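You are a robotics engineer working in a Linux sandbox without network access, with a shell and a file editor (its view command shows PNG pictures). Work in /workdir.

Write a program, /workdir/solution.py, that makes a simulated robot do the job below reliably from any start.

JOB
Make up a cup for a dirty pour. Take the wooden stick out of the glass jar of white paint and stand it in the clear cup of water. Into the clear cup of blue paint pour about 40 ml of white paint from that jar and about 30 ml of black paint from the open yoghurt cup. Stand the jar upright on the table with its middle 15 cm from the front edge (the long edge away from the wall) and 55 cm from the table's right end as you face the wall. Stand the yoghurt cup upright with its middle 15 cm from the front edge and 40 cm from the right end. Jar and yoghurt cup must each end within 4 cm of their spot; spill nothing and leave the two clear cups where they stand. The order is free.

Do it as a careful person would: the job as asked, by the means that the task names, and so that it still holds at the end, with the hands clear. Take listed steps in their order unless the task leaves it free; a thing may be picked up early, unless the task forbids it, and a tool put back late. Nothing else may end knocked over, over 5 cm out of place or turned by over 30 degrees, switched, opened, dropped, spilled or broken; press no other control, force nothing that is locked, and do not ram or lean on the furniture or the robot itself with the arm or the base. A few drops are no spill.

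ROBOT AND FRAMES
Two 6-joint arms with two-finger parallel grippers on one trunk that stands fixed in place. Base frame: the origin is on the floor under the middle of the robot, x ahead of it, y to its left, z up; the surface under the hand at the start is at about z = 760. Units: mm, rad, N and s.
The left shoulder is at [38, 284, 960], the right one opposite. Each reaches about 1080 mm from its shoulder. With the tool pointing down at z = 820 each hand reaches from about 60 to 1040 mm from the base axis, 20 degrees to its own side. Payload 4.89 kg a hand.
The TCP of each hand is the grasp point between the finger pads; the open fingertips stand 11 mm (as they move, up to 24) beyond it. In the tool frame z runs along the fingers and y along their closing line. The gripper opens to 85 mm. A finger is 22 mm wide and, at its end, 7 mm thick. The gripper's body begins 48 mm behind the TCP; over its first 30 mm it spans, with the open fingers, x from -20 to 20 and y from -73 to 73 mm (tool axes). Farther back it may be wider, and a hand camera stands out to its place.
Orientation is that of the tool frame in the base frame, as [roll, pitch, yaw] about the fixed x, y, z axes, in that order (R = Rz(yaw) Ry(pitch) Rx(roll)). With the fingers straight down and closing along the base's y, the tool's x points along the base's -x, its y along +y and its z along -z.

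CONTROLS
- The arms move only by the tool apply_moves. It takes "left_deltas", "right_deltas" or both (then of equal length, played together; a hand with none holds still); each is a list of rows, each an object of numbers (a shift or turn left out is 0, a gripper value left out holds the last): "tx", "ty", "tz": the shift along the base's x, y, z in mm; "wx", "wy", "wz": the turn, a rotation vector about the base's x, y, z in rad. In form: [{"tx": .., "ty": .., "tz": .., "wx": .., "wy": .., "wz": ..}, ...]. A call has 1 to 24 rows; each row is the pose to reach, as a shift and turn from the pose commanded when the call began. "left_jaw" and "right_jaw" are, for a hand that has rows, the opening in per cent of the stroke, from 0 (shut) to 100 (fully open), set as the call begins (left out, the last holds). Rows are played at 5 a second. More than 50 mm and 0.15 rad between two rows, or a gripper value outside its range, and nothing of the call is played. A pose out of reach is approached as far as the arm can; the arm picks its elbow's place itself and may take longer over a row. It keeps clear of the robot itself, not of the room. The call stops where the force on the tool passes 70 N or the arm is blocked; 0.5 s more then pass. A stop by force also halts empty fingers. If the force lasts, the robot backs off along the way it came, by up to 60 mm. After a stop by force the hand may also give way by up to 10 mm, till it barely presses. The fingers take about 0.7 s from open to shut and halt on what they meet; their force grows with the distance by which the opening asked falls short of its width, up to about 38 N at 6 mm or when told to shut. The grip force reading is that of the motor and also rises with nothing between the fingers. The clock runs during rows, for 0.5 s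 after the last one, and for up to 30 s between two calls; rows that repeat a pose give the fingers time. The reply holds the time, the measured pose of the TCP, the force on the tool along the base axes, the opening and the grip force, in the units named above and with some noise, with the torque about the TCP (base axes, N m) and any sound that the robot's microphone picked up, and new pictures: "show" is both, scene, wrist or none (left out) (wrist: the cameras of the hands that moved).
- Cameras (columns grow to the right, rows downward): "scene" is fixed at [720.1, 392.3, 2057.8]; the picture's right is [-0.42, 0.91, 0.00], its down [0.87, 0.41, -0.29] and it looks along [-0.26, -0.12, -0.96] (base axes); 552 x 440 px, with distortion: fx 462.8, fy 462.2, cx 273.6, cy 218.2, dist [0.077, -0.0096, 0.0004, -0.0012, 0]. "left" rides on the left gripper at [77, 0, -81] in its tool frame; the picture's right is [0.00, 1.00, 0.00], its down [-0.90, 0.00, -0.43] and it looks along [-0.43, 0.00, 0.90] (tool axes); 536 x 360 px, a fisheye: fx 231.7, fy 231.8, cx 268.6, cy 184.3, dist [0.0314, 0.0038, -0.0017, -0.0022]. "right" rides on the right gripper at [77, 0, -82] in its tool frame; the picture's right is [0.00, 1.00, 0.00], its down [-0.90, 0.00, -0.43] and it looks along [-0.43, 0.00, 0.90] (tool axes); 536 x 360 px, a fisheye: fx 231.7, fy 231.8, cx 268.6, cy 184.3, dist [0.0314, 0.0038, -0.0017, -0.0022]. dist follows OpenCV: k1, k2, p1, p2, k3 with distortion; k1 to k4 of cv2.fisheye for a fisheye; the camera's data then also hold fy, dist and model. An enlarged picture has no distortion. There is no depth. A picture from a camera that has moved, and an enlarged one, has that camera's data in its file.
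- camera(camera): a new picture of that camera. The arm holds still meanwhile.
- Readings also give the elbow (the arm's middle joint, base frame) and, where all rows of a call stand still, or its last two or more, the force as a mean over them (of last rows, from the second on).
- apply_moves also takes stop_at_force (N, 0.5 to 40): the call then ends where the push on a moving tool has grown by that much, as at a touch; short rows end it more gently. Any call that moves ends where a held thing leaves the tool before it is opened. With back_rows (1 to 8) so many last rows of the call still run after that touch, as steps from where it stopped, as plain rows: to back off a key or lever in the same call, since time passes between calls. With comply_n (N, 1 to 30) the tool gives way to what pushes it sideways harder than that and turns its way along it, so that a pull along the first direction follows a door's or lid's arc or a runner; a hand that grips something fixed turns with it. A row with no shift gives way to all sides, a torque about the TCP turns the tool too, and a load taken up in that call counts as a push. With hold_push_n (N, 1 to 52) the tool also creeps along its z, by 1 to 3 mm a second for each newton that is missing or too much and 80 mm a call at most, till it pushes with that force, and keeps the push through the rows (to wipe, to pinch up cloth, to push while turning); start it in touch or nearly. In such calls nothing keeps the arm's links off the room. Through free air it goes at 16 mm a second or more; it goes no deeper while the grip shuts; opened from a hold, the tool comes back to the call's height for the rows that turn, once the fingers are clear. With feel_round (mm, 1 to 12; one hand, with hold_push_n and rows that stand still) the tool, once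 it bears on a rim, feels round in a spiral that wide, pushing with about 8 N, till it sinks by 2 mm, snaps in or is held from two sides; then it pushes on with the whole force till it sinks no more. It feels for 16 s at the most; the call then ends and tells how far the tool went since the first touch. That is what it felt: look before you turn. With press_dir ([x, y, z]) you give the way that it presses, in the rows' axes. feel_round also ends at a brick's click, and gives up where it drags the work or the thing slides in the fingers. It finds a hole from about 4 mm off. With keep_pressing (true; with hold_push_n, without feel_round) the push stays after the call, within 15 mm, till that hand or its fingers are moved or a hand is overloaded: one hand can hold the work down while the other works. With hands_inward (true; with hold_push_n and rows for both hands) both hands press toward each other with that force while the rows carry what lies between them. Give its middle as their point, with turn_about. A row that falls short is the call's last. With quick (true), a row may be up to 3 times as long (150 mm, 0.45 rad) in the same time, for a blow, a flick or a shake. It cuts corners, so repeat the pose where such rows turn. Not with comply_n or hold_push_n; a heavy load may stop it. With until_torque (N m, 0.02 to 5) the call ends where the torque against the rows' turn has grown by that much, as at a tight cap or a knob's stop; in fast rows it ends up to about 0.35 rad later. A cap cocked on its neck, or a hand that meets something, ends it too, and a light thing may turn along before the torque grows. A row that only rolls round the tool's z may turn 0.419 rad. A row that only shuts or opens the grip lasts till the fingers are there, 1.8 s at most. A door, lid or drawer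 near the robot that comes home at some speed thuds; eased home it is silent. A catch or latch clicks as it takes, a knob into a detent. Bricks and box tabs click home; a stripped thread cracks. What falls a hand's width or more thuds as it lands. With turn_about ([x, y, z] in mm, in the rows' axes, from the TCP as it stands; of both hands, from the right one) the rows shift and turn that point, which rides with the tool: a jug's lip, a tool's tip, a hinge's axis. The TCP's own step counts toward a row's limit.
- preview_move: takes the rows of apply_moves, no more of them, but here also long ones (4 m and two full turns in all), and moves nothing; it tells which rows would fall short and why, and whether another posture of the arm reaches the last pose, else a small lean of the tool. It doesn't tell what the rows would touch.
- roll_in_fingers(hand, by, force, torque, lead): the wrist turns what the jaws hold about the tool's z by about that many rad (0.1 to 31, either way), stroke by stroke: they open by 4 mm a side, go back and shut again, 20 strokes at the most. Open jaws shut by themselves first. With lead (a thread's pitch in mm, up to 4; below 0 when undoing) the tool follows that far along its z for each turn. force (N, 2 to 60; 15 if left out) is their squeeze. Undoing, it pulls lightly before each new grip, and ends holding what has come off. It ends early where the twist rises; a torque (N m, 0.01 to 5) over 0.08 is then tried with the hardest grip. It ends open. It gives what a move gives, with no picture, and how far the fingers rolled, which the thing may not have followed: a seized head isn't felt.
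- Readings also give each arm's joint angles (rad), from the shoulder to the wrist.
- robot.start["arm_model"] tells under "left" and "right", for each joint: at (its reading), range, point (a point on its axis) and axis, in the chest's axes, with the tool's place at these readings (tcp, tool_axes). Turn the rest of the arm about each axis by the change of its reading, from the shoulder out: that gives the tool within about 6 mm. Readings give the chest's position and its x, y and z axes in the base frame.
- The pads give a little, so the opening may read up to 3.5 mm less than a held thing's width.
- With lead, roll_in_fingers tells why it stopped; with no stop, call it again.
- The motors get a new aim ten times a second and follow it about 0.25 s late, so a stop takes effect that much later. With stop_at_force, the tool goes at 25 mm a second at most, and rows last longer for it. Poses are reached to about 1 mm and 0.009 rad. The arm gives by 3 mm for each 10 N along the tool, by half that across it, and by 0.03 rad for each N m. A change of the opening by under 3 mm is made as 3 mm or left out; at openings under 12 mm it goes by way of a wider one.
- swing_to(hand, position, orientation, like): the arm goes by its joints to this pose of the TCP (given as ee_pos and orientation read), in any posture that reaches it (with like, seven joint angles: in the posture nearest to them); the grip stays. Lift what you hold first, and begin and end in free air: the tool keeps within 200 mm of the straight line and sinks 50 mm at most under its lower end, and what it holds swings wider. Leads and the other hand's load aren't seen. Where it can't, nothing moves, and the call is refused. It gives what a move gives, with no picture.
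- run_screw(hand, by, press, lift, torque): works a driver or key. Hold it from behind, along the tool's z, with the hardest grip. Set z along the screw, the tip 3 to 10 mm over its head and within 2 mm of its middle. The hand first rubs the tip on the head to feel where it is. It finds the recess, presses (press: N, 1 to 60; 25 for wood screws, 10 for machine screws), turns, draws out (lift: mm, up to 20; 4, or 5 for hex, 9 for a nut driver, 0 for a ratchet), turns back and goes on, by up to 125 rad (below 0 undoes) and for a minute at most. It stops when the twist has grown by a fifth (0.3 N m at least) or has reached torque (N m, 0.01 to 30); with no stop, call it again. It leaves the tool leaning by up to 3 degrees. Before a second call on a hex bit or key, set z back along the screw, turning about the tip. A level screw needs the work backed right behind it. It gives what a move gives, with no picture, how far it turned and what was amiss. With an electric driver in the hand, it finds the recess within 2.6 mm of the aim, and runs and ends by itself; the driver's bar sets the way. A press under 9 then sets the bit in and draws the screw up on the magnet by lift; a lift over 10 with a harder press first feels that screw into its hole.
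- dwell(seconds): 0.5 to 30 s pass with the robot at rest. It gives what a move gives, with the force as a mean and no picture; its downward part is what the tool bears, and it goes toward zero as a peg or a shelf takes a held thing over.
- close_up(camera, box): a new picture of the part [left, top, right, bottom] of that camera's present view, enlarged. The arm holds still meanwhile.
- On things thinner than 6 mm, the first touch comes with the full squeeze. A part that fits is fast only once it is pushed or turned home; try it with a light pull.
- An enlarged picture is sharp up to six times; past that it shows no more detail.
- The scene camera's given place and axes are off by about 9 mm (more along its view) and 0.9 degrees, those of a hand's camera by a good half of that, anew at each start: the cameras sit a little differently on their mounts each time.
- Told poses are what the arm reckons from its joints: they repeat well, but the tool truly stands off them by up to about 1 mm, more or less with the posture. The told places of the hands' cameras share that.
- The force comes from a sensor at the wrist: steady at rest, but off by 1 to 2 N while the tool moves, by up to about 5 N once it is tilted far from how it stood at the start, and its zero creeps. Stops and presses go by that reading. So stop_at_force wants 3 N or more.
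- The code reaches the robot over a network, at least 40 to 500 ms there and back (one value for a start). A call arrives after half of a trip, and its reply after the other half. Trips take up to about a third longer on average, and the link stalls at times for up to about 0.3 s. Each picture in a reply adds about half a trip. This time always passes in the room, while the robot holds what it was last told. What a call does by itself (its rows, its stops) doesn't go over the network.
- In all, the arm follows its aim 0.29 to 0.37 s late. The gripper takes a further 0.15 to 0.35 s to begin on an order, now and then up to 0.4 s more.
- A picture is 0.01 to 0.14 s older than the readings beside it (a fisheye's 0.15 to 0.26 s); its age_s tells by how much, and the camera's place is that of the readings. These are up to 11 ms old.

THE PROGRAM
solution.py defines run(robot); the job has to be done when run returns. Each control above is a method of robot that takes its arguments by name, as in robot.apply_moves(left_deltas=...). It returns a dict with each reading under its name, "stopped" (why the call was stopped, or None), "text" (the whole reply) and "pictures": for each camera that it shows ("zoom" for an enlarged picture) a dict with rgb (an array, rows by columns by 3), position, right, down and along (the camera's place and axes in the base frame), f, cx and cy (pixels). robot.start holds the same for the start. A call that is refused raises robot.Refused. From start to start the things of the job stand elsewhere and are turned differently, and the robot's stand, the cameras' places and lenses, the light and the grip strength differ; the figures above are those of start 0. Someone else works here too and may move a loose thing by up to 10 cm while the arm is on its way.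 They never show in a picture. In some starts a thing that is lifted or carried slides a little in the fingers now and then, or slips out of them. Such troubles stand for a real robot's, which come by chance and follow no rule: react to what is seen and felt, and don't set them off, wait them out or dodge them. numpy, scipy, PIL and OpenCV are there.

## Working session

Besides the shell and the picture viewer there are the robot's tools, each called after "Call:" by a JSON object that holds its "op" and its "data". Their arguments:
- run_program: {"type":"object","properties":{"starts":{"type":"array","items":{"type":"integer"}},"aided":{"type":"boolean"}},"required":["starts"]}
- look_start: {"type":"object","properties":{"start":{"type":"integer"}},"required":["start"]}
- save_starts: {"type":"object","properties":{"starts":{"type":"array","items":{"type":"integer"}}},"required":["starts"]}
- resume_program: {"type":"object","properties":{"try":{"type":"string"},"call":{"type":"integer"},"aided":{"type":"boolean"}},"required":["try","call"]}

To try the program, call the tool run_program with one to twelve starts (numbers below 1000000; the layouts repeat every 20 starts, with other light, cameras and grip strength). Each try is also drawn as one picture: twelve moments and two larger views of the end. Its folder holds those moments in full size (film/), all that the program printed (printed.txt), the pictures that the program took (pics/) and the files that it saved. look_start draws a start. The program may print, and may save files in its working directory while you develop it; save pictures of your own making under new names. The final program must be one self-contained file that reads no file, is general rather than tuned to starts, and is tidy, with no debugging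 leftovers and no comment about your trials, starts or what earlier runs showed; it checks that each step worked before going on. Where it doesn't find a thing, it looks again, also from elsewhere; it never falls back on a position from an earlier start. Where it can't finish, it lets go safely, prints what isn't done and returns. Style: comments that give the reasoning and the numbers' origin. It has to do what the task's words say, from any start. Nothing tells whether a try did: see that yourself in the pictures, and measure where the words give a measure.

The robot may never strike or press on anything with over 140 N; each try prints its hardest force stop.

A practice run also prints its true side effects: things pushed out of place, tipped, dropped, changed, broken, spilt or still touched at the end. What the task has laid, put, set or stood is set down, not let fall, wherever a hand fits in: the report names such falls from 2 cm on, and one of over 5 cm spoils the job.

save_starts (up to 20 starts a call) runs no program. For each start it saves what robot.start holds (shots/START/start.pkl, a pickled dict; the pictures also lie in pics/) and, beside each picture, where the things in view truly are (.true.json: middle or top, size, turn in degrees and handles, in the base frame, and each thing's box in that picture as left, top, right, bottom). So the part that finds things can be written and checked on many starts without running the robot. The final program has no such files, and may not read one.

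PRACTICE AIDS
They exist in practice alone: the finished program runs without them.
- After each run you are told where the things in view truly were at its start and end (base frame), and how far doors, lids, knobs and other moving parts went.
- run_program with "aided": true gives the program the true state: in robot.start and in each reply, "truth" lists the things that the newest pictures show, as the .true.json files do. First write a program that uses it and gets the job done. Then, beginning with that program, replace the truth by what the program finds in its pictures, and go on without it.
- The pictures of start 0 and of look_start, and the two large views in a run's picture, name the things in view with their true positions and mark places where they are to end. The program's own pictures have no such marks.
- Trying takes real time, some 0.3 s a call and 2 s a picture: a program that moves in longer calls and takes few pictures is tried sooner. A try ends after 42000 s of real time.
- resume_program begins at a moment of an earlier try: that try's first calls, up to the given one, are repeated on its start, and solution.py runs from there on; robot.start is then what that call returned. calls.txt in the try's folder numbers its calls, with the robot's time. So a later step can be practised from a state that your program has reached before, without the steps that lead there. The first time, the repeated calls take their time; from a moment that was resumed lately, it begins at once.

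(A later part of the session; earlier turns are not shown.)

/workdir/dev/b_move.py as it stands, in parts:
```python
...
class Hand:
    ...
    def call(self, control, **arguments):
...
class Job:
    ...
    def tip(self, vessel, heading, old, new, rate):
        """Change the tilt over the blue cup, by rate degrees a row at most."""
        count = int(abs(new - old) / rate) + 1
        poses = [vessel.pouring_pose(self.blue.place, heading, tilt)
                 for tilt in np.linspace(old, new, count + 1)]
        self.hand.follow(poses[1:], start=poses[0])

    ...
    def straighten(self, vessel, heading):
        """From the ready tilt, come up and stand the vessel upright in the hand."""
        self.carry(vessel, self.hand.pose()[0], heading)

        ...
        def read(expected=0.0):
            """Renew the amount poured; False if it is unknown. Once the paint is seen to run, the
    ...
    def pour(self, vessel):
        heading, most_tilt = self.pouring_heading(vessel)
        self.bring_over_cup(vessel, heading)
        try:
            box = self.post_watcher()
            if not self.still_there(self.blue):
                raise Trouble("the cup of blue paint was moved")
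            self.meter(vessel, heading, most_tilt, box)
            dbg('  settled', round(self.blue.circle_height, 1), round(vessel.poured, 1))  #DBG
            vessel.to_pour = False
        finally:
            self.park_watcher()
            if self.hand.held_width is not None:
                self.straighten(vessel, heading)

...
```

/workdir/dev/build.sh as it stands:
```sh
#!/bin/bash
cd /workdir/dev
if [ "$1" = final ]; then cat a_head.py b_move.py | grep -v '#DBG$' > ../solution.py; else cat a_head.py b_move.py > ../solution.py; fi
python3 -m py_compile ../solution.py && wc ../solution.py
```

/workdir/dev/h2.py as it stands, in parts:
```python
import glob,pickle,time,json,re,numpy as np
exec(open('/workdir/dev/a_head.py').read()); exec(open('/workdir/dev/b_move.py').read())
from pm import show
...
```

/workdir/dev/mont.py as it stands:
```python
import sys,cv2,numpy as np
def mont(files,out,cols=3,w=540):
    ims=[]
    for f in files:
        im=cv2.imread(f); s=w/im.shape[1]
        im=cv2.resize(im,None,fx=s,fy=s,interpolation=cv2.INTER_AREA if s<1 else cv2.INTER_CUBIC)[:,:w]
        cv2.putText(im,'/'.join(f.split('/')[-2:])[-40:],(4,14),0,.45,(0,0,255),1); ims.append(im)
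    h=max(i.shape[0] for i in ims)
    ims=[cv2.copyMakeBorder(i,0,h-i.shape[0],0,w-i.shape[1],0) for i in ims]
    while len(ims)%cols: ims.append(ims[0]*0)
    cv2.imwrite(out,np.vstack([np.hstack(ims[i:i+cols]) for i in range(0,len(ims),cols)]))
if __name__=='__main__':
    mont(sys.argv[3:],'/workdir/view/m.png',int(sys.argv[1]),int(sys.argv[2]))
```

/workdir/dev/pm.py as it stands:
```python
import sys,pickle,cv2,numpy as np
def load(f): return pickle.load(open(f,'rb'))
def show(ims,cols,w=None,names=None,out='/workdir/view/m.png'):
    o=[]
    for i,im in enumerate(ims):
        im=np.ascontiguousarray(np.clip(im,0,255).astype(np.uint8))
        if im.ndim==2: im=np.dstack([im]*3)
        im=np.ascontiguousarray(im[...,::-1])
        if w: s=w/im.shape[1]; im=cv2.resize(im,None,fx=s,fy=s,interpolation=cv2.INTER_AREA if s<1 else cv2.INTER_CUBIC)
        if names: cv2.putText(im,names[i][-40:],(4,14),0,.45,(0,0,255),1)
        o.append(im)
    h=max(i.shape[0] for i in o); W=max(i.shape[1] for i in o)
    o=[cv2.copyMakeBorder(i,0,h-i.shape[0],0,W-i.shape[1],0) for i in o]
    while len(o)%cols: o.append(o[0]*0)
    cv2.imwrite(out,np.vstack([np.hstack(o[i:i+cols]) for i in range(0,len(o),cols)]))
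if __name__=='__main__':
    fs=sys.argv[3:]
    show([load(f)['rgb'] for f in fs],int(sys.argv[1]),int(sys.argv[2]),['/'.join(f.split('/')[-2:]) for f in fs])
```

View /workdir/view/m1.png

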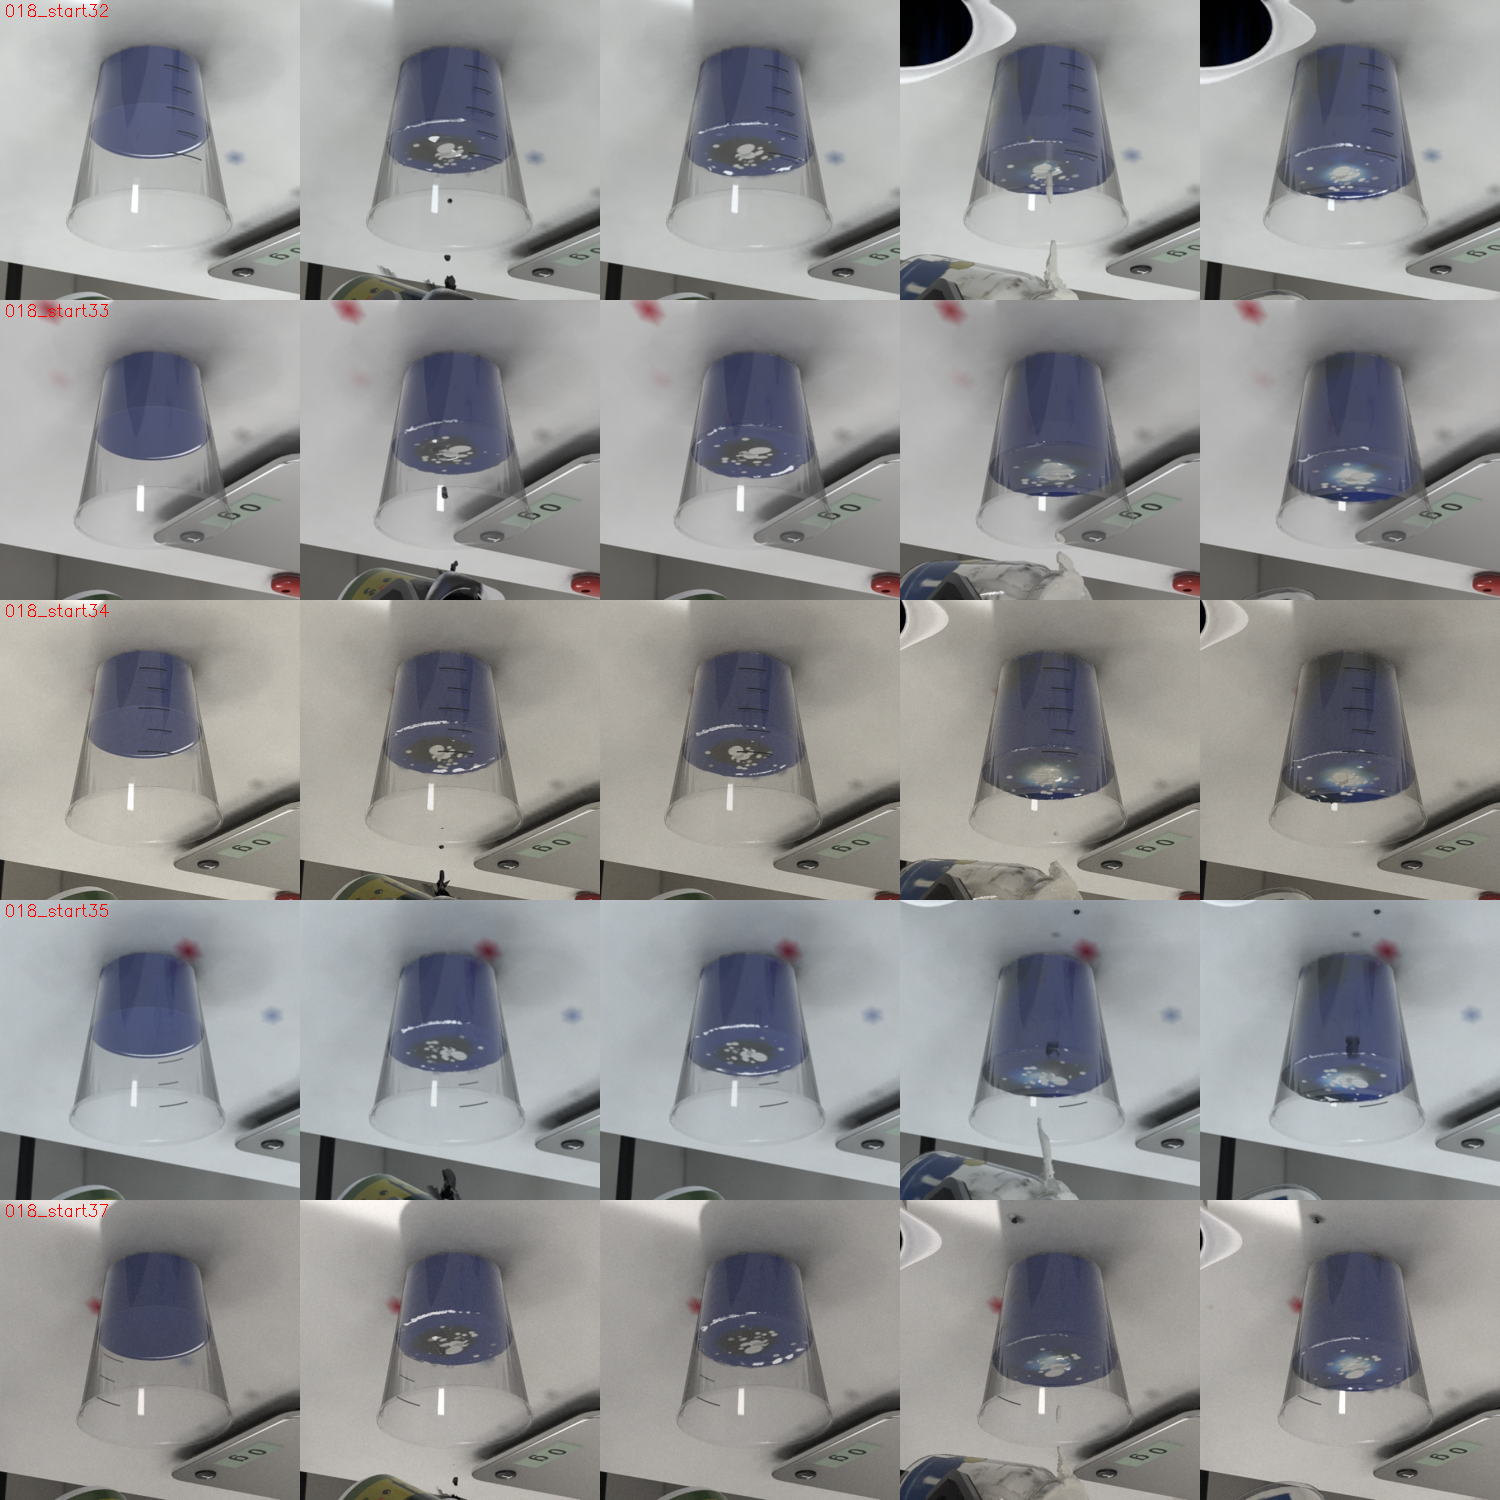

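View /workdir/view/m.png

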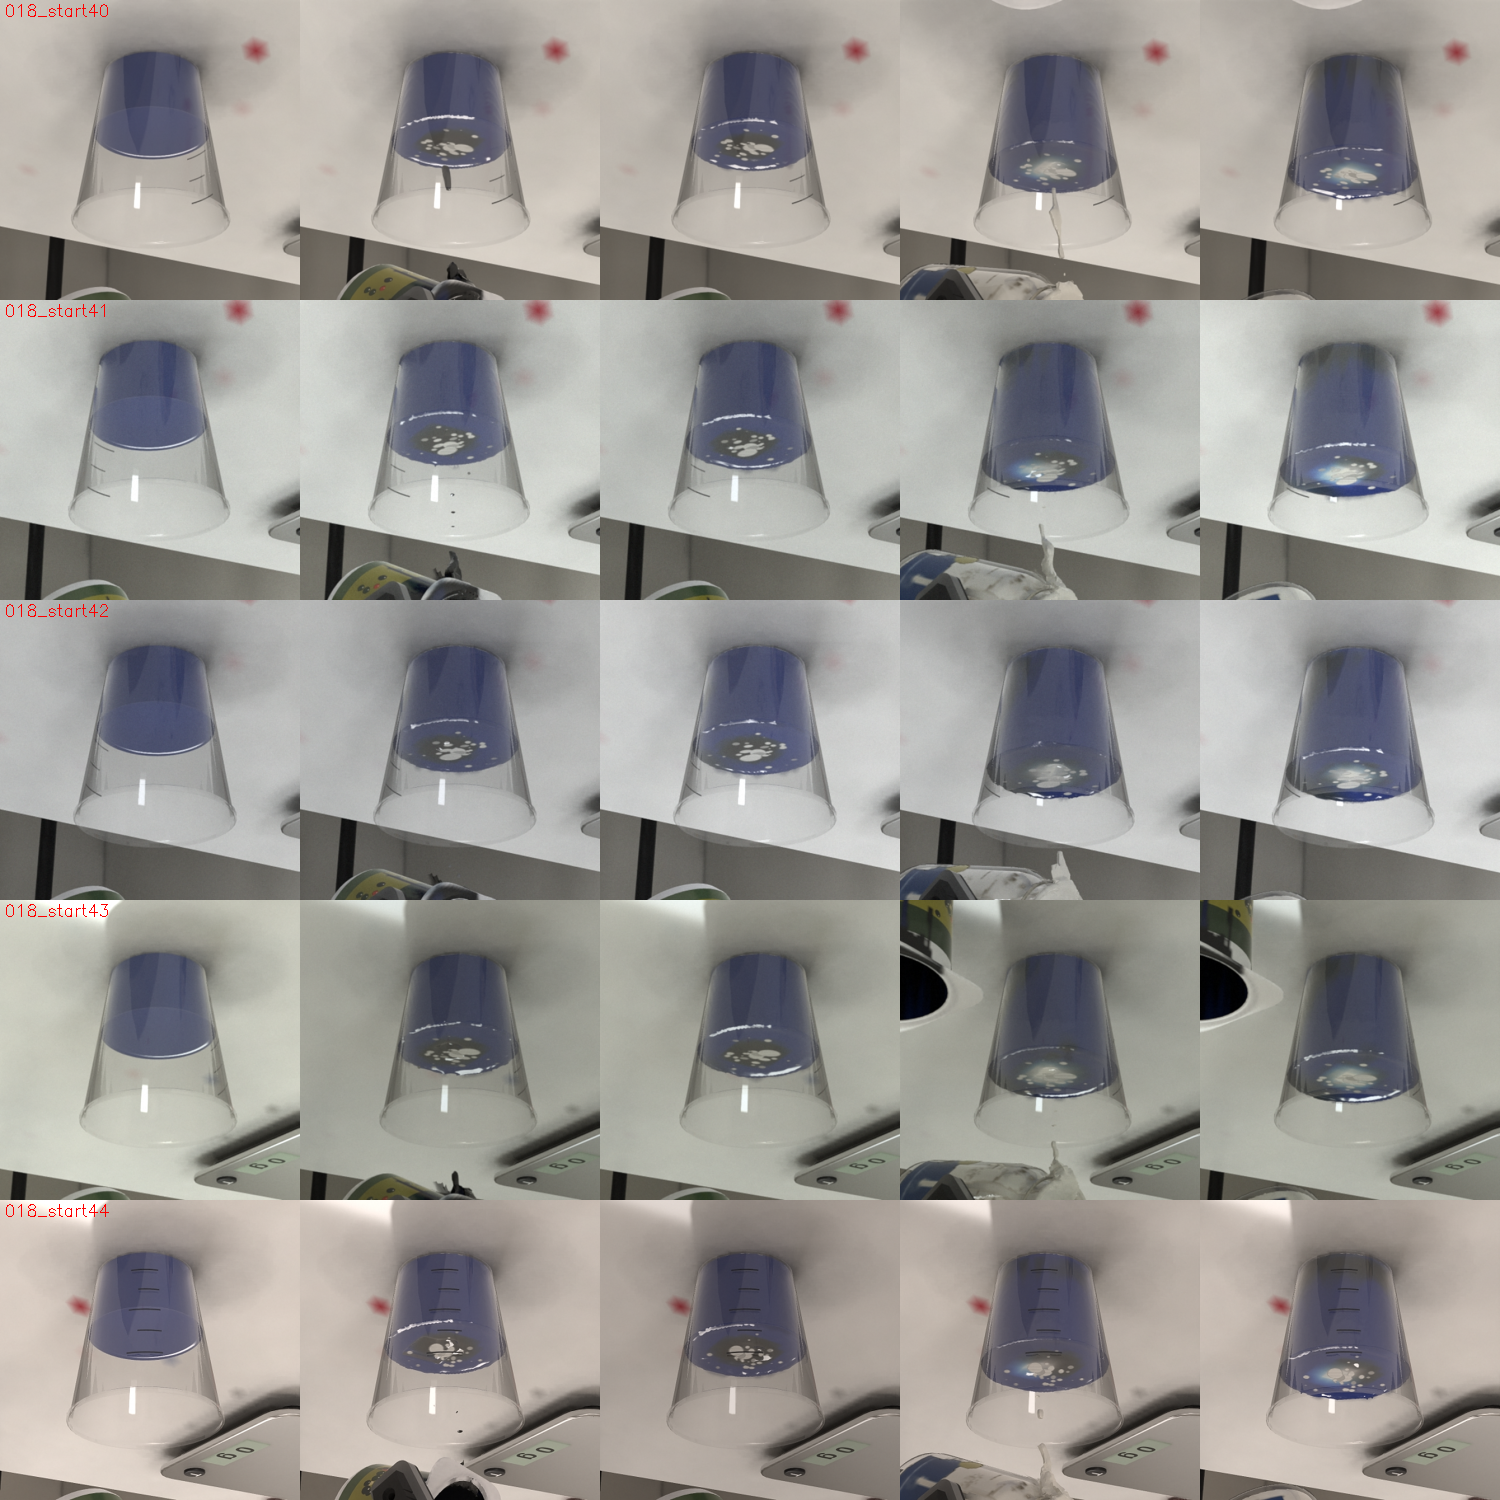

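```bash
cd /workdir; awk -F'[ \t]+' '{print}' runs/018_start35/calls.txt | cut -c1-110 | sed -n 118,142p
```

```text
118 180.2 s apply_moves
119 180.6 s preview_move
120 183.7 s apply_moves
121 184.1 s camera
122 187.2 s apply_moves
123 190.3 s apply_moves
124 193.2 s apply_moves
125 195.8 s apply_moves
126 197.3 s apply_moves
127 198.9 s apply_moves
128 199.2 s camera
129 201.1 s apply_moves
130 201.5 s camera
131 205.4 s apply_moves
132 205.7 s camera
133 208.5 s apply_moves
134 208.9 s camera
135 209.5 s preview_move
136 211.5 s apply_moves
137 213.1 s apply_moves
138 213.4 s camera
139 216.2 s apply_moves
140 216.6 s camera
141 219.8 s apply_moves
142 223.8 s apply_moves
```

```bash
cd /workdir; python3 - <<'E'
p='dev/b_move.py'; s=open(p).read()
def rep(a,b):
    global s
    assert s.count(a)==1,(a,s.count(a))
    s=s.replace(a,b)
rep('''            vessel.to_pour = False
        finally:
''','''            vessel.to_pour = False
            self.tip(vessel, heading, self.READY_TILT, 0, 3)  # its last drips go into the cup
            self.hand.call("dwell", seconds=3)
        finally:
''')
rep('''"""From the ready tilt, come up and stand the vessel upright in the hand."""''','''"""Come up from the cup, with the vessel upright."""''')
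open(p,'w').write(s)
E
dev/build.sh
```

```text
 1096  6811 56357 ../solution.py
```

Call:
{"op": "run_program", "data": {"starts": [35,45,46,47,48,49,51,56,57,58,59,60]}}

```text
start 35: the program ran to its end; ended at 361 s after 243 calls; force stops 0; side effects: none; picture: runs/019_start35/film.png
truly, at the start (base frame, mm): stir stick middle [741.0, 80.0, 824.0], turned -99.0 degrees; mixing cup middle [496.0, 174.0, 801.0], turned -59.0 degrees; paint jar middle [743.0, 89.0, 802.0], turned -90.0 degrees; cup of blue middle [546.0, -280.0, 801.0], turned 143.0 degrees; table front strip top [415.0, 300.0, 760.0], turned -90.0 degrees; yoghurt cup middle [872.0, 52.0, 788.0], turned -90.0 degrees; small riser cup middle [676.0, 255.0, 780.0], turned -90.0 degrees; flower painting middle [781.0, 327.0, 805.0], turned -91.0 degrees; small riser cup middle [679.0, 403.0, 780.0], turned -90.0 degrees; round drip tray middle [775.0, 331.0, 770.0], turned -90.0 degrees; pulling string middle [709.0, 30.0, 761.0]; small riser cup middle [882.0, 251.0, 780.0], turned -90.0 degrees; kitchen scale tare button middle [744.0, -415.0, 779.0], slid to -0.0 (shut 0.0, open 2.0)
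truly, at the end (base frame, mm): stir stick middle [490.0, 156.0, 822.0], turned -98.0 degrees; mixing cup middle [496.0, 174.0, 801.0], turned -59.0 degrees; paint jar middle [423.0, 3.0, 802.0], turned -69.0 degrees; cup of blue middle [546.0, -280.0, 801.0], turned 143.0 degrees; table front strip top [415.0, 300.0, 760.0], turned -90.0 degrees; yoghurt cup middle [425.0, -147.0, 788.0], turned -73.0 degrees; kitchen scale tare button middle [744.0, -415.0, 779.0], slid to -0.0 (shut 0.0, open 2.0); pulling string middle [709.0, 30.0, 761.0]; spare string middle [815.0, -203.0, 761.0]
truly, parts that move: kitchen scale tare button slides from 0 (shut) to 2 (open) mm: -0 at the start, -0 to -0 on the way, -0 at the end
Done: 31 ml of 30 poured from the yoghurt cup, which stands 2 mm from its spot.
Done: 46 ml of 40 poured from the jar, which stands 3 mm from its spot.

start 45: the program ran to its end; ended at 346 s after 261 calls; force stops 0; side effects: none; picture: runs/019_start45/film.png
truly, at the start (base frame, mm): stir stick middle [791.0, 130.0, 824.0], turned -99.0 degrees; mixing cup middle [533.0, 248.0, 801.0], turned -43.0 degrees; paint jar middle [793.0, 139.0, 802.0], turned -90.0 degrees; cup of blue middle [641.0, -134.0, 801.0], turned -18.0 degrees; table front strip top [465.0, 350.0, 760.0], turned -90.0 degrees; yoghurt cup middle [922.0, 102.0, 788.0], turned -90.0 degrees
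truly, at the end (base frame, mm): stir stick middle [530.0, 229.0, 822.0], turned -99.0 degrees; mixing cup middle [533.0, 248.0, 801.0], turned -43.0 degrees; paint jar middle [476.0, 47.0, 802.0], turned -69.0 degrees; cup of blue middle [641.0, -134.0, 801.0], turned -18.0 degrees; table front strip top [465.0, 350.0, 760.0], turned -90.0 degrees; yoghurt cup middle [478.0, -103.0, 788.0], turned -73.0 degrees; kitchen scale tare button middle [794.0, -365.0, 779.0], slid to -0.0 (shut 0.0, open 2.0); pulling string middle [759.0, 80.0, 761.0]; spare string middle [865.0, -153.0, 761.0]
truly, parts that move: kitchen scale tare button slides from 0 (shut) to 2 (open) mm: -0 at the start, -0 to -0 on the way, -0 at the end
Done: 28 ml of 30 poured from the yoghurt cup, which stands 1 mm from its spot.
Done: 43 ml of 40 poured from the jar, which stands 3 mm from its spot.

start 46: the program ran to its end; ended at 354 s after 251 calls; force stops 0; side effects: none; picture: runs/019_start46/film.png
truly, at the start (base frame, mm): stir stick middle [791.0, 80.0, 824.0], turned -99.0 degrees; mixing cup middle [552.0, 176.0, 801.0], turned -154.0 degrees; paint jar middle [793.0, 89.0, 802.0], turned -90.0 degrees; cup of blue middle [662.0, -197.0, 801.0], turned -39.0 degrees; table front strip top [465.0, 300.0, 760.0], turned -90.0 degrees; yoghurt cup middle [922.0, 52.0, 788.0], turned -90.0 degrees; small riser cup middle [726.0, 255.0, 780.0], turned -90.0 degrees; kitchen scale tare button middle [794.0, -415.0, 779.0], slid to -0.0 (shut 0.0, open 2.0); small riser cup middle [729.0, 403.0, 780.0], turned -90.0 degrees; spare string middle [865.0, -203.0, 761.0]
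truly, at the end (base frame, mm): stir stick middle [550.0, 157.0, 822.0], turned -99.0 degrees; mixing cup middle [552.0, 176.0, 801.0], turned -154.0 degrees; paint jar middle [478.0, -3.0, 802.0], turned -69.0 degrees; cup of blue middle [662.0, -197.0, 801.0], turned -39.0 degrees; table front strip top [465.0, 300.0, 760.0], turned -90.0 degrees; yoghurt cup middle [479.0, -153.0, 788.0], turned -73.0 degrees; kitchen scale tare button middle [794.0, -415.0, 779.0], slid to -0.0 (shut 0.0, open 2.0); pulling string middle [759.0, 30.0, 761.0]; spare string middle [865.0, -203.0, 761.0]
truly, parts that move: kitchen scale tare button slides from 0 (shut) to 2 (open) mm: -0 at the start, -0 to -0 on the way, -0 at the end
Done: 29 ml of 30 poured from the yoghurt cup, which stands 1 mm from its spot.
Done: 43 ml of 40 poured from the jar, which stands 1 mm from its spot.

start 47: the program ran to its end; ended at 349 s after 259 calls; force stops 0; side effects: none; picture: runs/019_start47/film.png
truly, at the start (base frame, mm): stir stick middle [741.0, 80.0, 824.0], turned -99.0 degrees; mixing cup middle [480.0, 180.0, 801.0], turned -90.0 degrees; paint jar middle [743.0, 89.0, 802.0], turned -90.0 degrees; cup of blue middle [620.0, -199.0, 801.0], turned 1.0 degrees; table front strip top [415.0, 300.0, 760.0], turned -90.0 degrees; yoghurt cup middle [872.0, 52.0, 788.0], turned -90.0 degrees; small riser cup middle [676.0, 255.0, 780.0], turned -90.0 degrees; pulling string middle [709.0, 30.0, 761.0]; small riser cup middle [679.0, 403.0, 780.0], turned -90.0 degrees; spare string middle [815.0, -203.0, 761.0]
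truly, at the end (base frame, mm): stir stick middle [477.0, 162.0, 822.0], turned -98.0 degrees; mixing cup middle [480.0, 180.0, 801.0], turned -90.0 degrees; paint jar middle [425.0, -4.0, 802.0], turned -69.0 degrees; cup of blue middle [620.0, -199.0, 801.0], turned 1.0 degrees; table front strip top [415.0, 300.0, 760.0], turned -90.0 degrees; yoghurt cup middle [425.0, -154.0, 788.0], turned -73.0 degrees; kitchen scale tare button middle [744.0, -415.0, 779.0], slid to -0.0 (shut 0.0, open 2.0); pulling string middle [709.0, 30.0, 761.0]; spare string middle [815.0, -203.0, 761.0]
truly, parts that move: kitchen scale tare button slides from 0 (shut) to 2 (open) mm: -0 at the start, -0 to -0 on the way, -0 at the end
Done: 29 ml of 30 poured from the yoghurt cup, which stands 0 mm from its spot.
Done: 39 ml of 40 poured from the jar, which stands 2 mm from its spot.

start 48: the program ran to its end; ended at 328 s after 255 calls; force stops 0; side effects: none; picture: runs/019_start48/film.png
truly, at the start (base frame, mm): stir stick middle [741.0, 131.0, 824.0], turned -99.0 degrees; mixing cup middle [471.0, 227.0, 801.0], turned 31.0 degrees; paint jar middle [743.0, 140.0, 802.0], turned -90.0 degrees; cup of blue middle [556.0, -76.0, 801.0], turned 115.0 degrees; table front strip top [415.0, 350.0, 760.0], turned -90.0 degrees; yoghurt cup middle [872.0, 102.0, 788.0], turned -90.0 degrees; flower painting middle [781.0, 377.0, 805.0], turned -91.0 degrees; small riser cup middle [676.0, 305.0, 780.0], turned -90.0 degrees; small riser cup middle [679.0, 453.0, 780.0], turned -90.0 degrees; round drip tray middle [775.0, 381.0, 770.0], turned -90.0 degrees
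truly, at the end (base frame, mm): stir stick middle [468.0, 209.0, 822.0], turned -100.0 degrees; mixing cup middle [471.0, 227.0, 801.0], turned 31.0 degrees; paint jar middle [429.0, 47.0, 802.0], turned -70.0 degrees; cup of blue middle [556.0, -76.0, 801.0], turned 115.0 degrees; table front strip top [415.0, 350.0, 760.0], turned -90.0 degrees; yoghurt cup middle [430.0, -102.0, 788.0], turned -73.0 degrees; kitchen scale tare button middle [744.0, -365.0, 779.0], slid to -0.0 (shut 0.0, open 2.0); pulling string middle [709.0, 80.0, 761.0]; spare string middle [815.0, -153.0, 761.0]
truly, parts that move: kitchen scale tare button slides from 0 (shut) to 2 (open) mm: -0 at the start, -0 to -0 on the way, -0 at the end
Done: 32 ml of 30 poured from the yoghurt cup, which stands 0 mm from its spot.
Done: 41 ml of 40 poured from the jar, which stands 1 mm from its spot.

start 49: the program ran to its end; ended at 371 s after 261 calls; force stops 0; side effects: none; picture: runs/019_start49/film.png
truly, at the start (base frame, mm): stir stick middle [791.0, 80.0, 824.0], turned -99.0 degrees; mixing cup middle [546.0, 174.0, 801.0], turned 15.0 degrees; paint jar middle [793.0, 89.0, 802.0], turned -90.0 degrees; cup of blue middle [599.0, -121.0, 801.0], turned 100.0 degrees; table front strip top [465.0, 300.0, 760.0], turned -90.0 degrees; yoghurt cup middle [922.0, 52.0, 788.0], turned -90.0 degrees; small riser cup middle [726.0, 255.0, 780.0], turned -90.0 degrees
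truly, at the end (base frame, mm): stir stick middle [544.0, 155.0, 822.0], turned -100.0 degrees; mixing cup middle [546.0, 174.0, 801.0], turned 15.0 degrees; paint jar middle [476.0, -1.0, 802.0], turned -70.0 degrees; cup of blue middle [599.0, -121.0, 801.0], turned 100.0 degrees; table front strip top [465.0, 300.0, 760.0], turned -90.0 degrees; yoghurt cup middle [477.0, -151.0, 788.0], turned -73.0 degrees; kitchen scale tare button middle [794.0, -415.0, 779.0], slid to -0.0 (shut 0.0, open 2.0); pulling string middle [759.0, 30.0, 761.0]; spare string middle [865.0, -203.0, 761.0]
truly, parts that move: kitchen scale tare button slides from 0 (shut) to 2 (open) mm: -0 at the start, -0 to -0 on the way, -0 at the end
Done: 30 ml of 30 poured from the yoghurt cup, which stands 0 mm from its spot.
Done: 42 ml of 40 poured from the jar, which stands 2 mm from its spot.

start 51: the program ran to its end; ended at 339 s after 257 calls; force stops 0; side effects: none; picture: runs/019_start51/film.png
truly, at the start (base frame, mm): stir stick middle [841.0, 30.0, 824.0], turned -99.0 degrees; mixing cup middle [600.0, 111.0, 801.0], turned -11.0 degrees; paint jar middle [843.0, 39.0, 802.0], turned -90.0 degrees; cup of blue middle [690.0, -240.0, 801.0], turned -6.0 degrees; table front strip top [515.0, 250.0, 760.0], turned -90.0 degrees; yoghurt cup middle [972.0, 2.0, 788.0], turned -90.0 degrees
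truly, at the end (base frame, mm): stir stick middle [597.0, 92.0, 822.0], turned -99.0 degrees; mixing cup middle [600.0, 111.0, 801.0], turned -11.0 degrees; paint jar middle [525.0, -54.0, 802.0], turned -66.0 degrees; cup of blue middle [690.0, -240.0, 801.0], turned -6.0 degrees; table front strip top [515.0, 250.0, 760.0], turned -90.0 degrees; yoghurt cup middle [527.0, -202.0, 788.0], turned -72.0 degrees; kitchen scale tare button middle [844.0, -465.0, 779.0], slid to -0.0 (shut 0.0, open 2.0); pulling string middle [809.0, -20.0, 761.0]; spare string middle [915.0, -253.0, 761.0]
truly, parts that move: kitchen scale tare button slides from 0 (shut) to 2 (open) mm: -0 at the start, -0 to -0 on the way, -0 at the end
Done: 29 ml of 30 poured from the yoghurt cup, which stands 1 mm from its spot.
Done: 41 ml of 40 poured from the jar, which stands 1 mm from its spot.

start 56: the program ran to its end; ended at 230 s after 157 calls; force stops 0; side effects: none; picture: runs/019_start56/film.png
truly, at the start (base frame, mm): stir stick middle [841.0, 130.0, 824.0], turned -99.0 degrees; mixing cup middle [588.0, 245.0, 801.0], turned -161.0 degrees; paint jar middle [843.0, 139.0, 802.0], turned -90.0 degrees; cup of blue middle [712.0, -192.0, 801.0], turned 90.0 degrees; table front strip top [515.0, 350.0, 760.0], turned -90.0 degrees; yoghurt cup middle [972.0, 102.0, 788.0], turned -90.0 degrees; small riser cup middle [776.0, 305.0, 780.0], turned -90.0 degrees; kitchen scale tare button middle [844.0, -365.0, 779.0], slid to -0.0 (shut 0.0, open 2.0)
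truly, at the end (base frame, mm): stir stick middle [646.0, 202.0, 761.0], turned -146.0 degrees; mixing cup middle [583.0, 244.0, 801.0], turned -163.0 degrees; paint jar middle [843.0, 140.0, 802.0], turned -90.0 degrees; cup of blue middle [712.0, -192.0, 801.0], turned 90.0 degrees; table front strip top [515.0, 350.0, 760.0], turned -90.0 degrees; yoghurt cup middle [527.0, -100.0, 788.0], turned -72.0 degrees; kitchen scale tare button middle [844.0, -365.0, 779.0], slid to -0.0 (shut 0.0, open 2.0); pulling string middle [809.0, 80.0, 761.0]; spare string middle [915.0, -153.0, 761.0]
truly, parts that move: kitchen scale tare button slides from 0 (shut) to 2 (open) mm: -0 at the start, -0 to -0 on the way, -0 at the end
Not done: standing the stick in the water (the stick was not found in the jar).
Not done: pouring from the jar and moving it, since the stick may be in it.
Done: 30 ml of 30 poured from the yoghurt cup, which stands 1 mm from its spot.

start 57: the program ran to its end; ended at 313 s after 266 calls; force stops 0; side effects: none; picture: runs/019_start57/film.png
truly, at the start (base frame, mm): stir stick middle [841.0, 131.0, 824.0], turned -99.0 degrees; mixing cup middle [561.0, 220.0, 801.0], turned 90.0 degrees; paint jar middle [843.0, 140.0, 802.0], turned -90.0 degrees; cup of blue middle [660.0, -157.0, 801.0], turned 72.0 degrees; table front strip top [515.0, 350.0, 760.0], turned -90.0 degrees; yoghurt cup middle [972.0, 102.0, 788.0], turned -90.0 degrees
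truly, at the end (base frame, mm): stir stick middle [560.0, 201.0, 822.0], turned -98.0 degrees; mixing cup middle [561.0, 220.0, 801.0], turned 90.0 degrees; paint jar middle [528.0, 48.0, 802.0], turned -69.0 degrees; cup of blue middle [660.0, -157.0, 801.0], turned 72.0 degrees; table front strip top [515.0, 350.0, 760.0], turned -90.0 degrees; yoghurt cup middle [529.0, -101.0, 788.0], turned -73.0 degrees; kitchen scale tare button middle [844.0, -365.0, 779.0], slid to -0.0 (shut 0.0, open 2.0); pulling string middle [809.0, 80.0, 761.0]; spare string middle [915.0, -153.0, 761.0]
truly, parts that move: kitchen scale tare button slides from 0 (shut) to 2 (open) mm: -0 at the start, -0 to -0 on the way, -0 at the end
Done: 32 ml of 30 poured from the yoghurt cup, which stands 0 mm from its spot.
Done: 43 ml of 40 poured from the jar, which stands 0 mm from its spot.

start 58: the program ran to its end; ended at 310 s after 274 calls; force stops 0; side effects: none; picture: runs/019_start58/film.png
truly, at the start (base frame, mm): stir stick middle [841.0, 80.0, 824.0], turned -99.0 degrees; mixing cup middle [602.0, 173.0, 801.0], turned -98.0 degrees; paint jar middle [843.0, 89.0, 802.0], turned -90.0 degrees; cup of blue middle [655.0, -215.0, 801.0], turned 80.0 degrees; table front strip top [515.0, 300.0, 760.0], turned -90.0 degrees; yoghurt cup middle [972.0, 52.0, 788.0], turned -90.0 degrees; small riser cup middle [776.0, 255.0, 780.0], turned -90.0 degrees
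truly, at the end (base frame, mm): stir stick middle [599.0, 154.0, 822.0], turned -99.0 degrees; mixing cup middle [602.0, 173.0, 801.0], turned -98.0 degrees; paint jar middle [526.0, -3.0, 802.0], turned -67.0 degrees; cup of blue middle [655.0, -215.0, 801.0], turned 80.0 degrees; table front strip top [515.0, 300.0, 760.0], turned -90.0 degrees; yoghurt cup middle [527.0, -152.0, 788.0], turned -72.0 degrees; kitchen scale tare button middle [844.0, -415.0, 779.0], slid to -0.0 (shut 0.0, open 2.0); pulling string middle [809.0, 30.0, 761.0]; spare string middle [915.0, -203.0, 761.0]
truly, parts that move: kitchen scale tare button slides from 0 (shut) to 2 (open) mm: -0 at the start, -0 to -0 on the way, -0 at the end
Done: 30 ml of 30 poured from the yoghurt cup, which stands 0 mm from its spot.
Done: 39 ml of 40 poured from the jar, which stands 1 mm from its spot.

start 59: the program ran to its end; ended at 348 s after 269 calls; force stops 0; side effects: none; picture: runs/019_start59/film.png
truly, at the start (base frame, mm): stir stick middle [791.0, 130.0, 824.0], turned -99.0 degrees; mixing cup middle [547.0, 228.0, 801.0], turned 101.0 degrees; paint jar middle [793.0, 139.0, 802.0], turned -90.0 degrees; cup of blue middle [622.0, -94.0, 801.0], turned -56.0 degrees; table front strip top [465.0, 350.0, 760.0], turned -90.0 degrees; yoghurt cup middle [922.0, 102.0, 788.0], turned -90.0 degrees; small riser cup middle [726.0, 305.0, 780.0], turned -90.0 degrees
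truly, at the end (base frame, mm): stir stick middle [548.0, 208.0, 822.0], turned -100.0 degrees; mixing cup middle [547.0, 228.0, 801.0], turned 101.0 degrees; paint jar middle [480.0, 46.0, 802.0], turned -65.0 degrees; cup of blue middle [622.0, -94.0, 801.0], turned -56.0 degrees; table front strip top [465.0, 350.0, 760.0], turned -90.0 degrees; yoghurt cup middle [482.0, -101.0, 788.0], turned -72.0 degrees; kitchen scale tare button middle [794.0, -365.0, 779.0], slid to -0.0 (shut 0.0, open 2.0); pulling string middle [759.0, 80.0, 761.0]; spare string middle [865.0, -153.0, 761.0]
truly, parts that move: kitchen scale tare button slides from 0 (shut) to 2 (open) mm: -0 at the start, -0 to -0 on the way, -0 at the end
Done: 35 ml of 30 poured from the yoghurt cup, which stands 1 mm from its spot.
Done: 40 ml of 40 poured from the jar, which stands 2 mm from its spot.

start 60: the program ran to its end; ended at 347 s after 286 calls; force stops 0; side effects: none; picture: runs/019_start60/film.png
truly, at the start (base frame, mm): stir stick middle [741.0, 80.0, 824.0], turned -99.0 degrees; mixing cup middle [494.0, 199.0, 801.0], turned 76.0 degrees; paint jar middle [743.0, 89.0, 802.0], turned -90.0 degrees; cup of blue middle [519.0, -296.0, 801.0], turned 169.0 degrees; table front strip top [415.0, 300.0, 760.0], turned -90.0 degrees; yoghurt cup middle [872.0, 52.0, 788.0], turned -90.0 degrees; small riser cup middle [676.0, 255.0, 780.0], turned -90.0 degrees; small riser cup middle [679.0, 403.0, 780.0], turned -90.0 degrees; flower painting middle [781.0, 327.0, 805.0], turned -91.0 degrees
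truly, at the end (base frame, mm): stir stick middle [490.0, 181.0, 822.0], turned -98.0 degrees; mixing cup middle [494.0, 199.0, 801.0], turned 76.0 degrees; paint jar middle [426.0, -4.0, 802.0], turned -65.0 degrees; cup of blue middle [519.0, -296.0, 801.0], turned 169.0 degrees; table front strip top [415.0, 300.0, 760.0], turned -90.0 degrees; yoghurt cup middle [429.0, -152.0, 788.0], turned -73.0 degrees; kitchen scale tare button middle [744.0, -415.0, 779.0], slid to -0.0 (shut 0.0, open 2.0); pulling string middle [709.0, 30.0, 761.0]; spare string middle [815.0, -203.0, 761.0]
truly, parts that move: kitchen scale tare button slides from 0 (shut) to 2 (open) mm: -0 at the start, -0 to -0 on the way, -0 at the end
Stick: it slipped out of the fingers.
Done: 29 ml of 30 poured from the yoghurt cup, which stands 0 mm from its spot.
Done: 40 ml of 40 poured from the jar, which stands 1 mm from its spot.
```

```bash
cd /workdir; cut -c1-200 runs/019_start56/dbg.txt | head -40; sed -n 1,70p runs/019_start56/calls.txt | paste - - - ; ls runs/019_start56/pics | grep png | head -40 | paste - - - - -; ls runs/019_start56/film; echo; cut -c1-200 runs/019_start60/dbg.txt | head -30
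```

```text
mount [-4.1  1.   7.1] 1.0
mount [ 2.9 -1.3  1.8] 0.8333333333333334
corner 0.9109813842773438 0.7419681708017986
corner (array([ 376.2, -499.8,  760. ]), np.float64(0.0))
survey [('cup of blue paint', array([ 714.3, -190.4]), 0.61), ('cup of water', array([590.1, 247.1]), 0.79), ('jar', array([843.5, 141.3]), 0.79), ('yoghurt cup', array([972. , 103.1]), 0.77)]
close cup of water [589.5 246.1] 0.94
close jar [843.3 140.9] 0.91
stick [ -3.  -20.9 261.   57.9  47.1] 0.98
still jar [-1.1  0.6] 0.9
grip 1.5 25.8
here cup of water [-3.2  0.1] 0.9
stick length 122.89999999999998
close cup of water [584.6 245.3] 0.94
stick [-32.3   0.4 188.5  46.2  59.5] 0.19
close cup of water [584.7 245.1] 0.85
stick [ -0.3 -30.6 291.   46.4  62.4] 0.21
close cup of water [584.6 245.3] 0.95
close jar [843.4 141.7] 0.93
stick [  1.8  23.9 111.5  77.   69.5] 0.43
close jar [843.5 142.1] 0.91
stick [ -5.4 -27.3 234.   71.1  40.1] 0.36
close yoghurt cup [971.6 102.5] 0.96
flats [np.float64(52.796016713028514), np.float64(58.02030544588082)] 55.408161079454665
approach (np.float64(53.408161079454665), 49) 20.961967987384583
still yoghurt cup [-0.1 -0.8] 0.99
at [-1.4 -0.8 -0.7] 0.77
grip 61.4 11.7
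pour 65 110
hold [ 1.7  1.  -6.6] 0.77 61.4 total 1.6 -6.6 pitch 49
here cup of blue paint [-0.8 -0.1] 0.51
hold [0.1 0.1 0. ] 0.77 61.4 total 1.7 -6.6 pitch 49
ready [-0.4 -1.5] 0.81
still cup of blue paint [0.4 0.3] 0.75
gauge [1.7 1.1] 34.1 0.86
  t 174.6 tilt 55.5 ml 8.4 flow 5.2 op 61.4 [35.9  0.6 32.7  0. ]
  t 176.1 tilt 57.0 ml 12.4 flow 2.7 op 61.4 [37.5  0.6 37.3  0.8]
  t 177.9 tilt 58.5 ml 16.6 flow 2.3 op 61.4 [38.9  0.6 39.   0.9]
  t 179.7 tilt 60.0 ml 19.1 flow 1.4 op 61.4 [39.2  0.5 39.9  0.8]
  t 181.5 tilt 61.5 ml 21.9 flow 1.6 op 61.4 [40.7  0.7 41.1  0.7]
  t 183.3 tilt 63.0 ml 24.4 flow 1.4 op 61.4 [41.9  0.7 41.7  0.7]
1 1.8 s apply_moves	2 2.1 s camera	3 4.9 s apply_moves
4 5.2 s camera	5 9.1 s apply_moves	6 13.0 s apply_moves
7 13.3 s camera	8 16.8 s apply_moves	9 17.1 s camera
10 20.6 s apply_moves	11 20.8 s camera	12 24.4 s apply_moves
13 24.7 s camera	14 27.5 s apply_moves	15 27.9 s camera
16 29.8 s apply_moves	17 30.0 s camera	18 32.4 s apply_moves
19 32.7 s camera	20 34.5 s apply_moves	21 34.8 s camera
22 39.1 s apply_moves	23 39.4 s camera	24 41.7 s apply_moves
25 44.8 s apply_moves	26 48.1 s apply_moves	27 51.8 s apply_moves
28 52.1 s camera	29 53.6 s apply_moves	30 56.1 s apply_moves
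31 60.6 s apply_moves	32 61.9 s apply_moves	33 64.7 s apply_moves
34 67.8 s apply_moves	35 69.9 s apply_moves	36 73.2 s apply_moves
37 76.9 s apply_moves	38 77.2 s camera	39 79.1 s apply_moves
40 79.3 s camera	41 81.4 s apply_moves	42 81.7 s camera
43 83.6 s apply_moves	44 83.8 s camera	45 85.9 s apply_moves
46 86.1 s camera	47 88.0 s apply_moves	48 88.2 s camera
49 90.6 s apply_moves	50 90.9 s camera	51 92.8 s apply_moves
52 93.0 s camera	53 95.0 s apply_moves	54 95.3 s camera
55 97.3 s apply_moves	56 97.6 s camera	57 100.4 s apply_moves
58 103.0 s apply_moves	59 104.9 s apply_moves	60 105.2 s camera
61 106.8 s apply_moves	62 107.1 s camera	63 107.8 s preview_move
64 109.5 s apply_moves	65 111.0 s apply_moves	66 111.3 s camera
67 114.2 s apply_moves	68 114.4 s camera	69 117.8 s apply_moves
70 121.8 s apply_moves		
000_left.png	000_right.png	000_scene.png	002_left.png	004_right.png
009_right.png	011_right.png	014_right.png	016_right.png	019_right.png
021_right.png	023_right.png	026_right.png	029_right.png	036_right.png
049_right.png	052_right.png	054_right.png	056_right.png	059_right.png
061_right.png	063_right.png	066_right.png	068_right.png	071_right.png
076_right.png	078_right.png	083_right.png	085_right.png	093_right.png
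094_right.png	099_right.png	100_right.png	105_left.png	106_right.png
107_zoom.png	108_zoom.png	111_zoom.png	113_zoom.png	116_zoom.png
00_0s.png
01_21s.png
02_33s.png
03_52s.png
04_73s.png
05_91s.png
06_103s.png
07_128s.png
08_153s.png
09_182s.png
10_205s.png
11_230s.png

mount [-4.2 -1.5 -3. ] 0.9629629629629629
mount [-1.1  3.5 -1.4] 1.0
corner 0.8102293853759767 0.9720968547620272
corner (array([ 278. , -552.6,  760. ]), np.float64(0.0))
survey [('cup of blue paint', array([ 519.2, -294.3]), 0.77), ('cup of water', array([495. , 201.4]), 0.81), ('jar', array([745.4,  91.5]), 0.89), ('yoghurt cup', array([871.3,  52.9]), 0.97)]
close cup of water [495.1 200.4] 0.95
close jar [743.7  91.3] 0.93
stick [ -3.5 -20.8 262.1  57.7  48.3] 1.04
still jar [-0.5 -1.1] 0.72
grip 1.6 34.0
STOP 41.6 [732.8  18.8 926.4] stopped in row 6 (right hand): the held thing left the tool; the commanded pose is now the
close cup of water [495.1 200.2] 0.96
stick [31.5 12.7  9.3 63.3 60.9] 0.17
close cup of water [495.2 200.3] 0.87
stick [23.8 19.1 32.8 41.  68.8] 0.22
close cup of water [495.1 200. ] 0.95
close jar [743.7  92.5] 0.91
stick [ -2.9 -21.3 260.6  59.4  50. ] 1.03
still jar [-0.4 -1.4] 0.77
grip 1.6 33.9
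here cup of water [-1.5 -1.2] 0.88
STOP 85.3 [493.2 198.4 906. ] stopped in row 9 (right hand): the force on the tool changed by as much as was asked; the 
stick length 143.0
close cup of water [495.1 201.2] 0.65
stick [ -6.4 -31.5 261.9  55.3  48.9] 1.11
close yoghurt cup [871.6  52.2] 0.98
flats [np.float64(56.608209196631975), np.float64(55.28873619714286)] 55.948472696887414
approach (np.float64(53.948472696887414), 49) 21.59542757416103
still yoghurt cup [-0.  -0.3] 1.0
at [-0.  -0.2  0.2] 0.77
```

View /workdir/runs/019_start56/film.png

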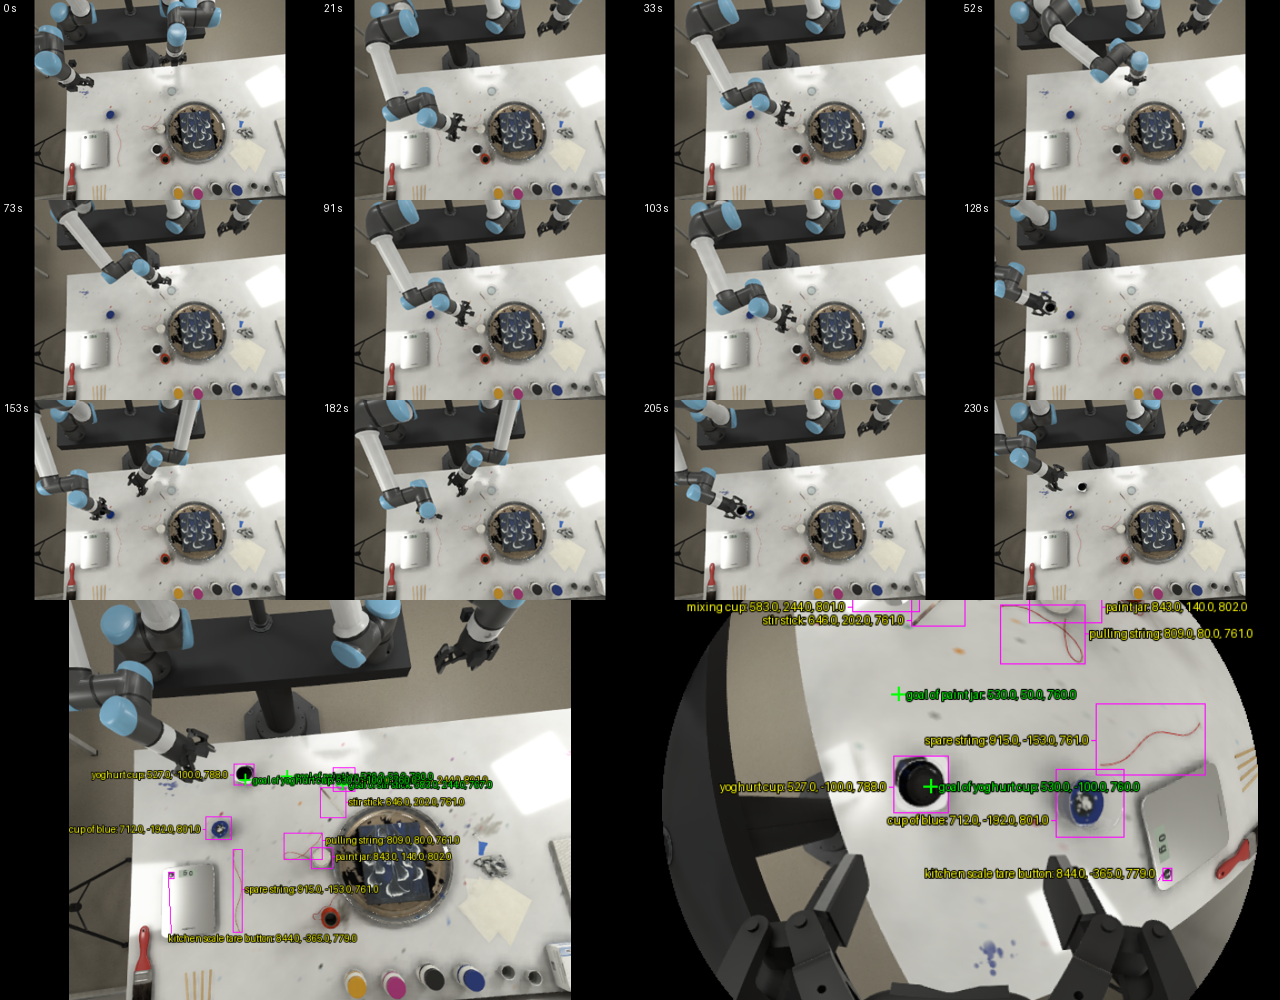

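```bash
cd /workdir; python3 dev/mont.py 3 536 runs/019_start56/pics/029_right.png runs/019_start56/pics/036_right.png runs/019_start56/pics/049_right.png runs/019_start56/pics/052_right.png $(ls runs/019_start57/pics/*_right.png | sed -n 12,13p); cat dev/h2.py; grep -h "stick length" runs/01[2-9]*/dbg.txt | cut -d' ' -f3 | cut -c1-5 | sort -n | paste -s
```

```text
import glob,pickle,time,json,re,numpy as np
exec(open('/workdir/dev/a_head.py').read()); exec(open('/workdir/dev/b_move.py').read())
from pm import show
np.set_printoptions(precision=2,suppress=True,linewidth=160)
def pic(f):
    j=json.load(open(f[:-4]+'.json')); P={k:(np.array(v) if isinstance(v,list) else v) for k,v in j.items()}
    P['rgb']=cv2.imread(f)[...,::-1].copy(); return P
def err(run,side):
    P=pic(sorted(glob.glob(f'{run}/pics/*_{side}.png'))[1]); A=np.column_stack([P['right'],P['down'],P['along']])
    M=np.array([[0,1,0],[-.9021,0,-.4316],[-.4316,0,.9021]]); R=A@M
    return mount_error(P,P['position']-R@np.array([77,0,-81.5]),R,85.2)[0]
def rect(v,m,half=50,step=.5):
    s=np.arange(-half,half,step); X=m+lattice(s,s,[0]).reshape(len(s),len(s),3)
    col=v.colours(); return np.dstack([v.sample(col[...,k],X) for k in range(3)])*200
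122.8	138.2	138.5	138.6	138.8	139.2	139.3	139.6	139.7	139.7	139.8	140.0	140.0	140.1	140.1	140.2	140.2	140.2	140.5	140.5	140.6	140.7	140.7	140.7	140.7	140.7	141.0	141.2	141.2	141.3	141.5	141.6	141.7	141.7	141.8	142.0	142.1	142.2	142.3	142.5	143.0	144.0
```

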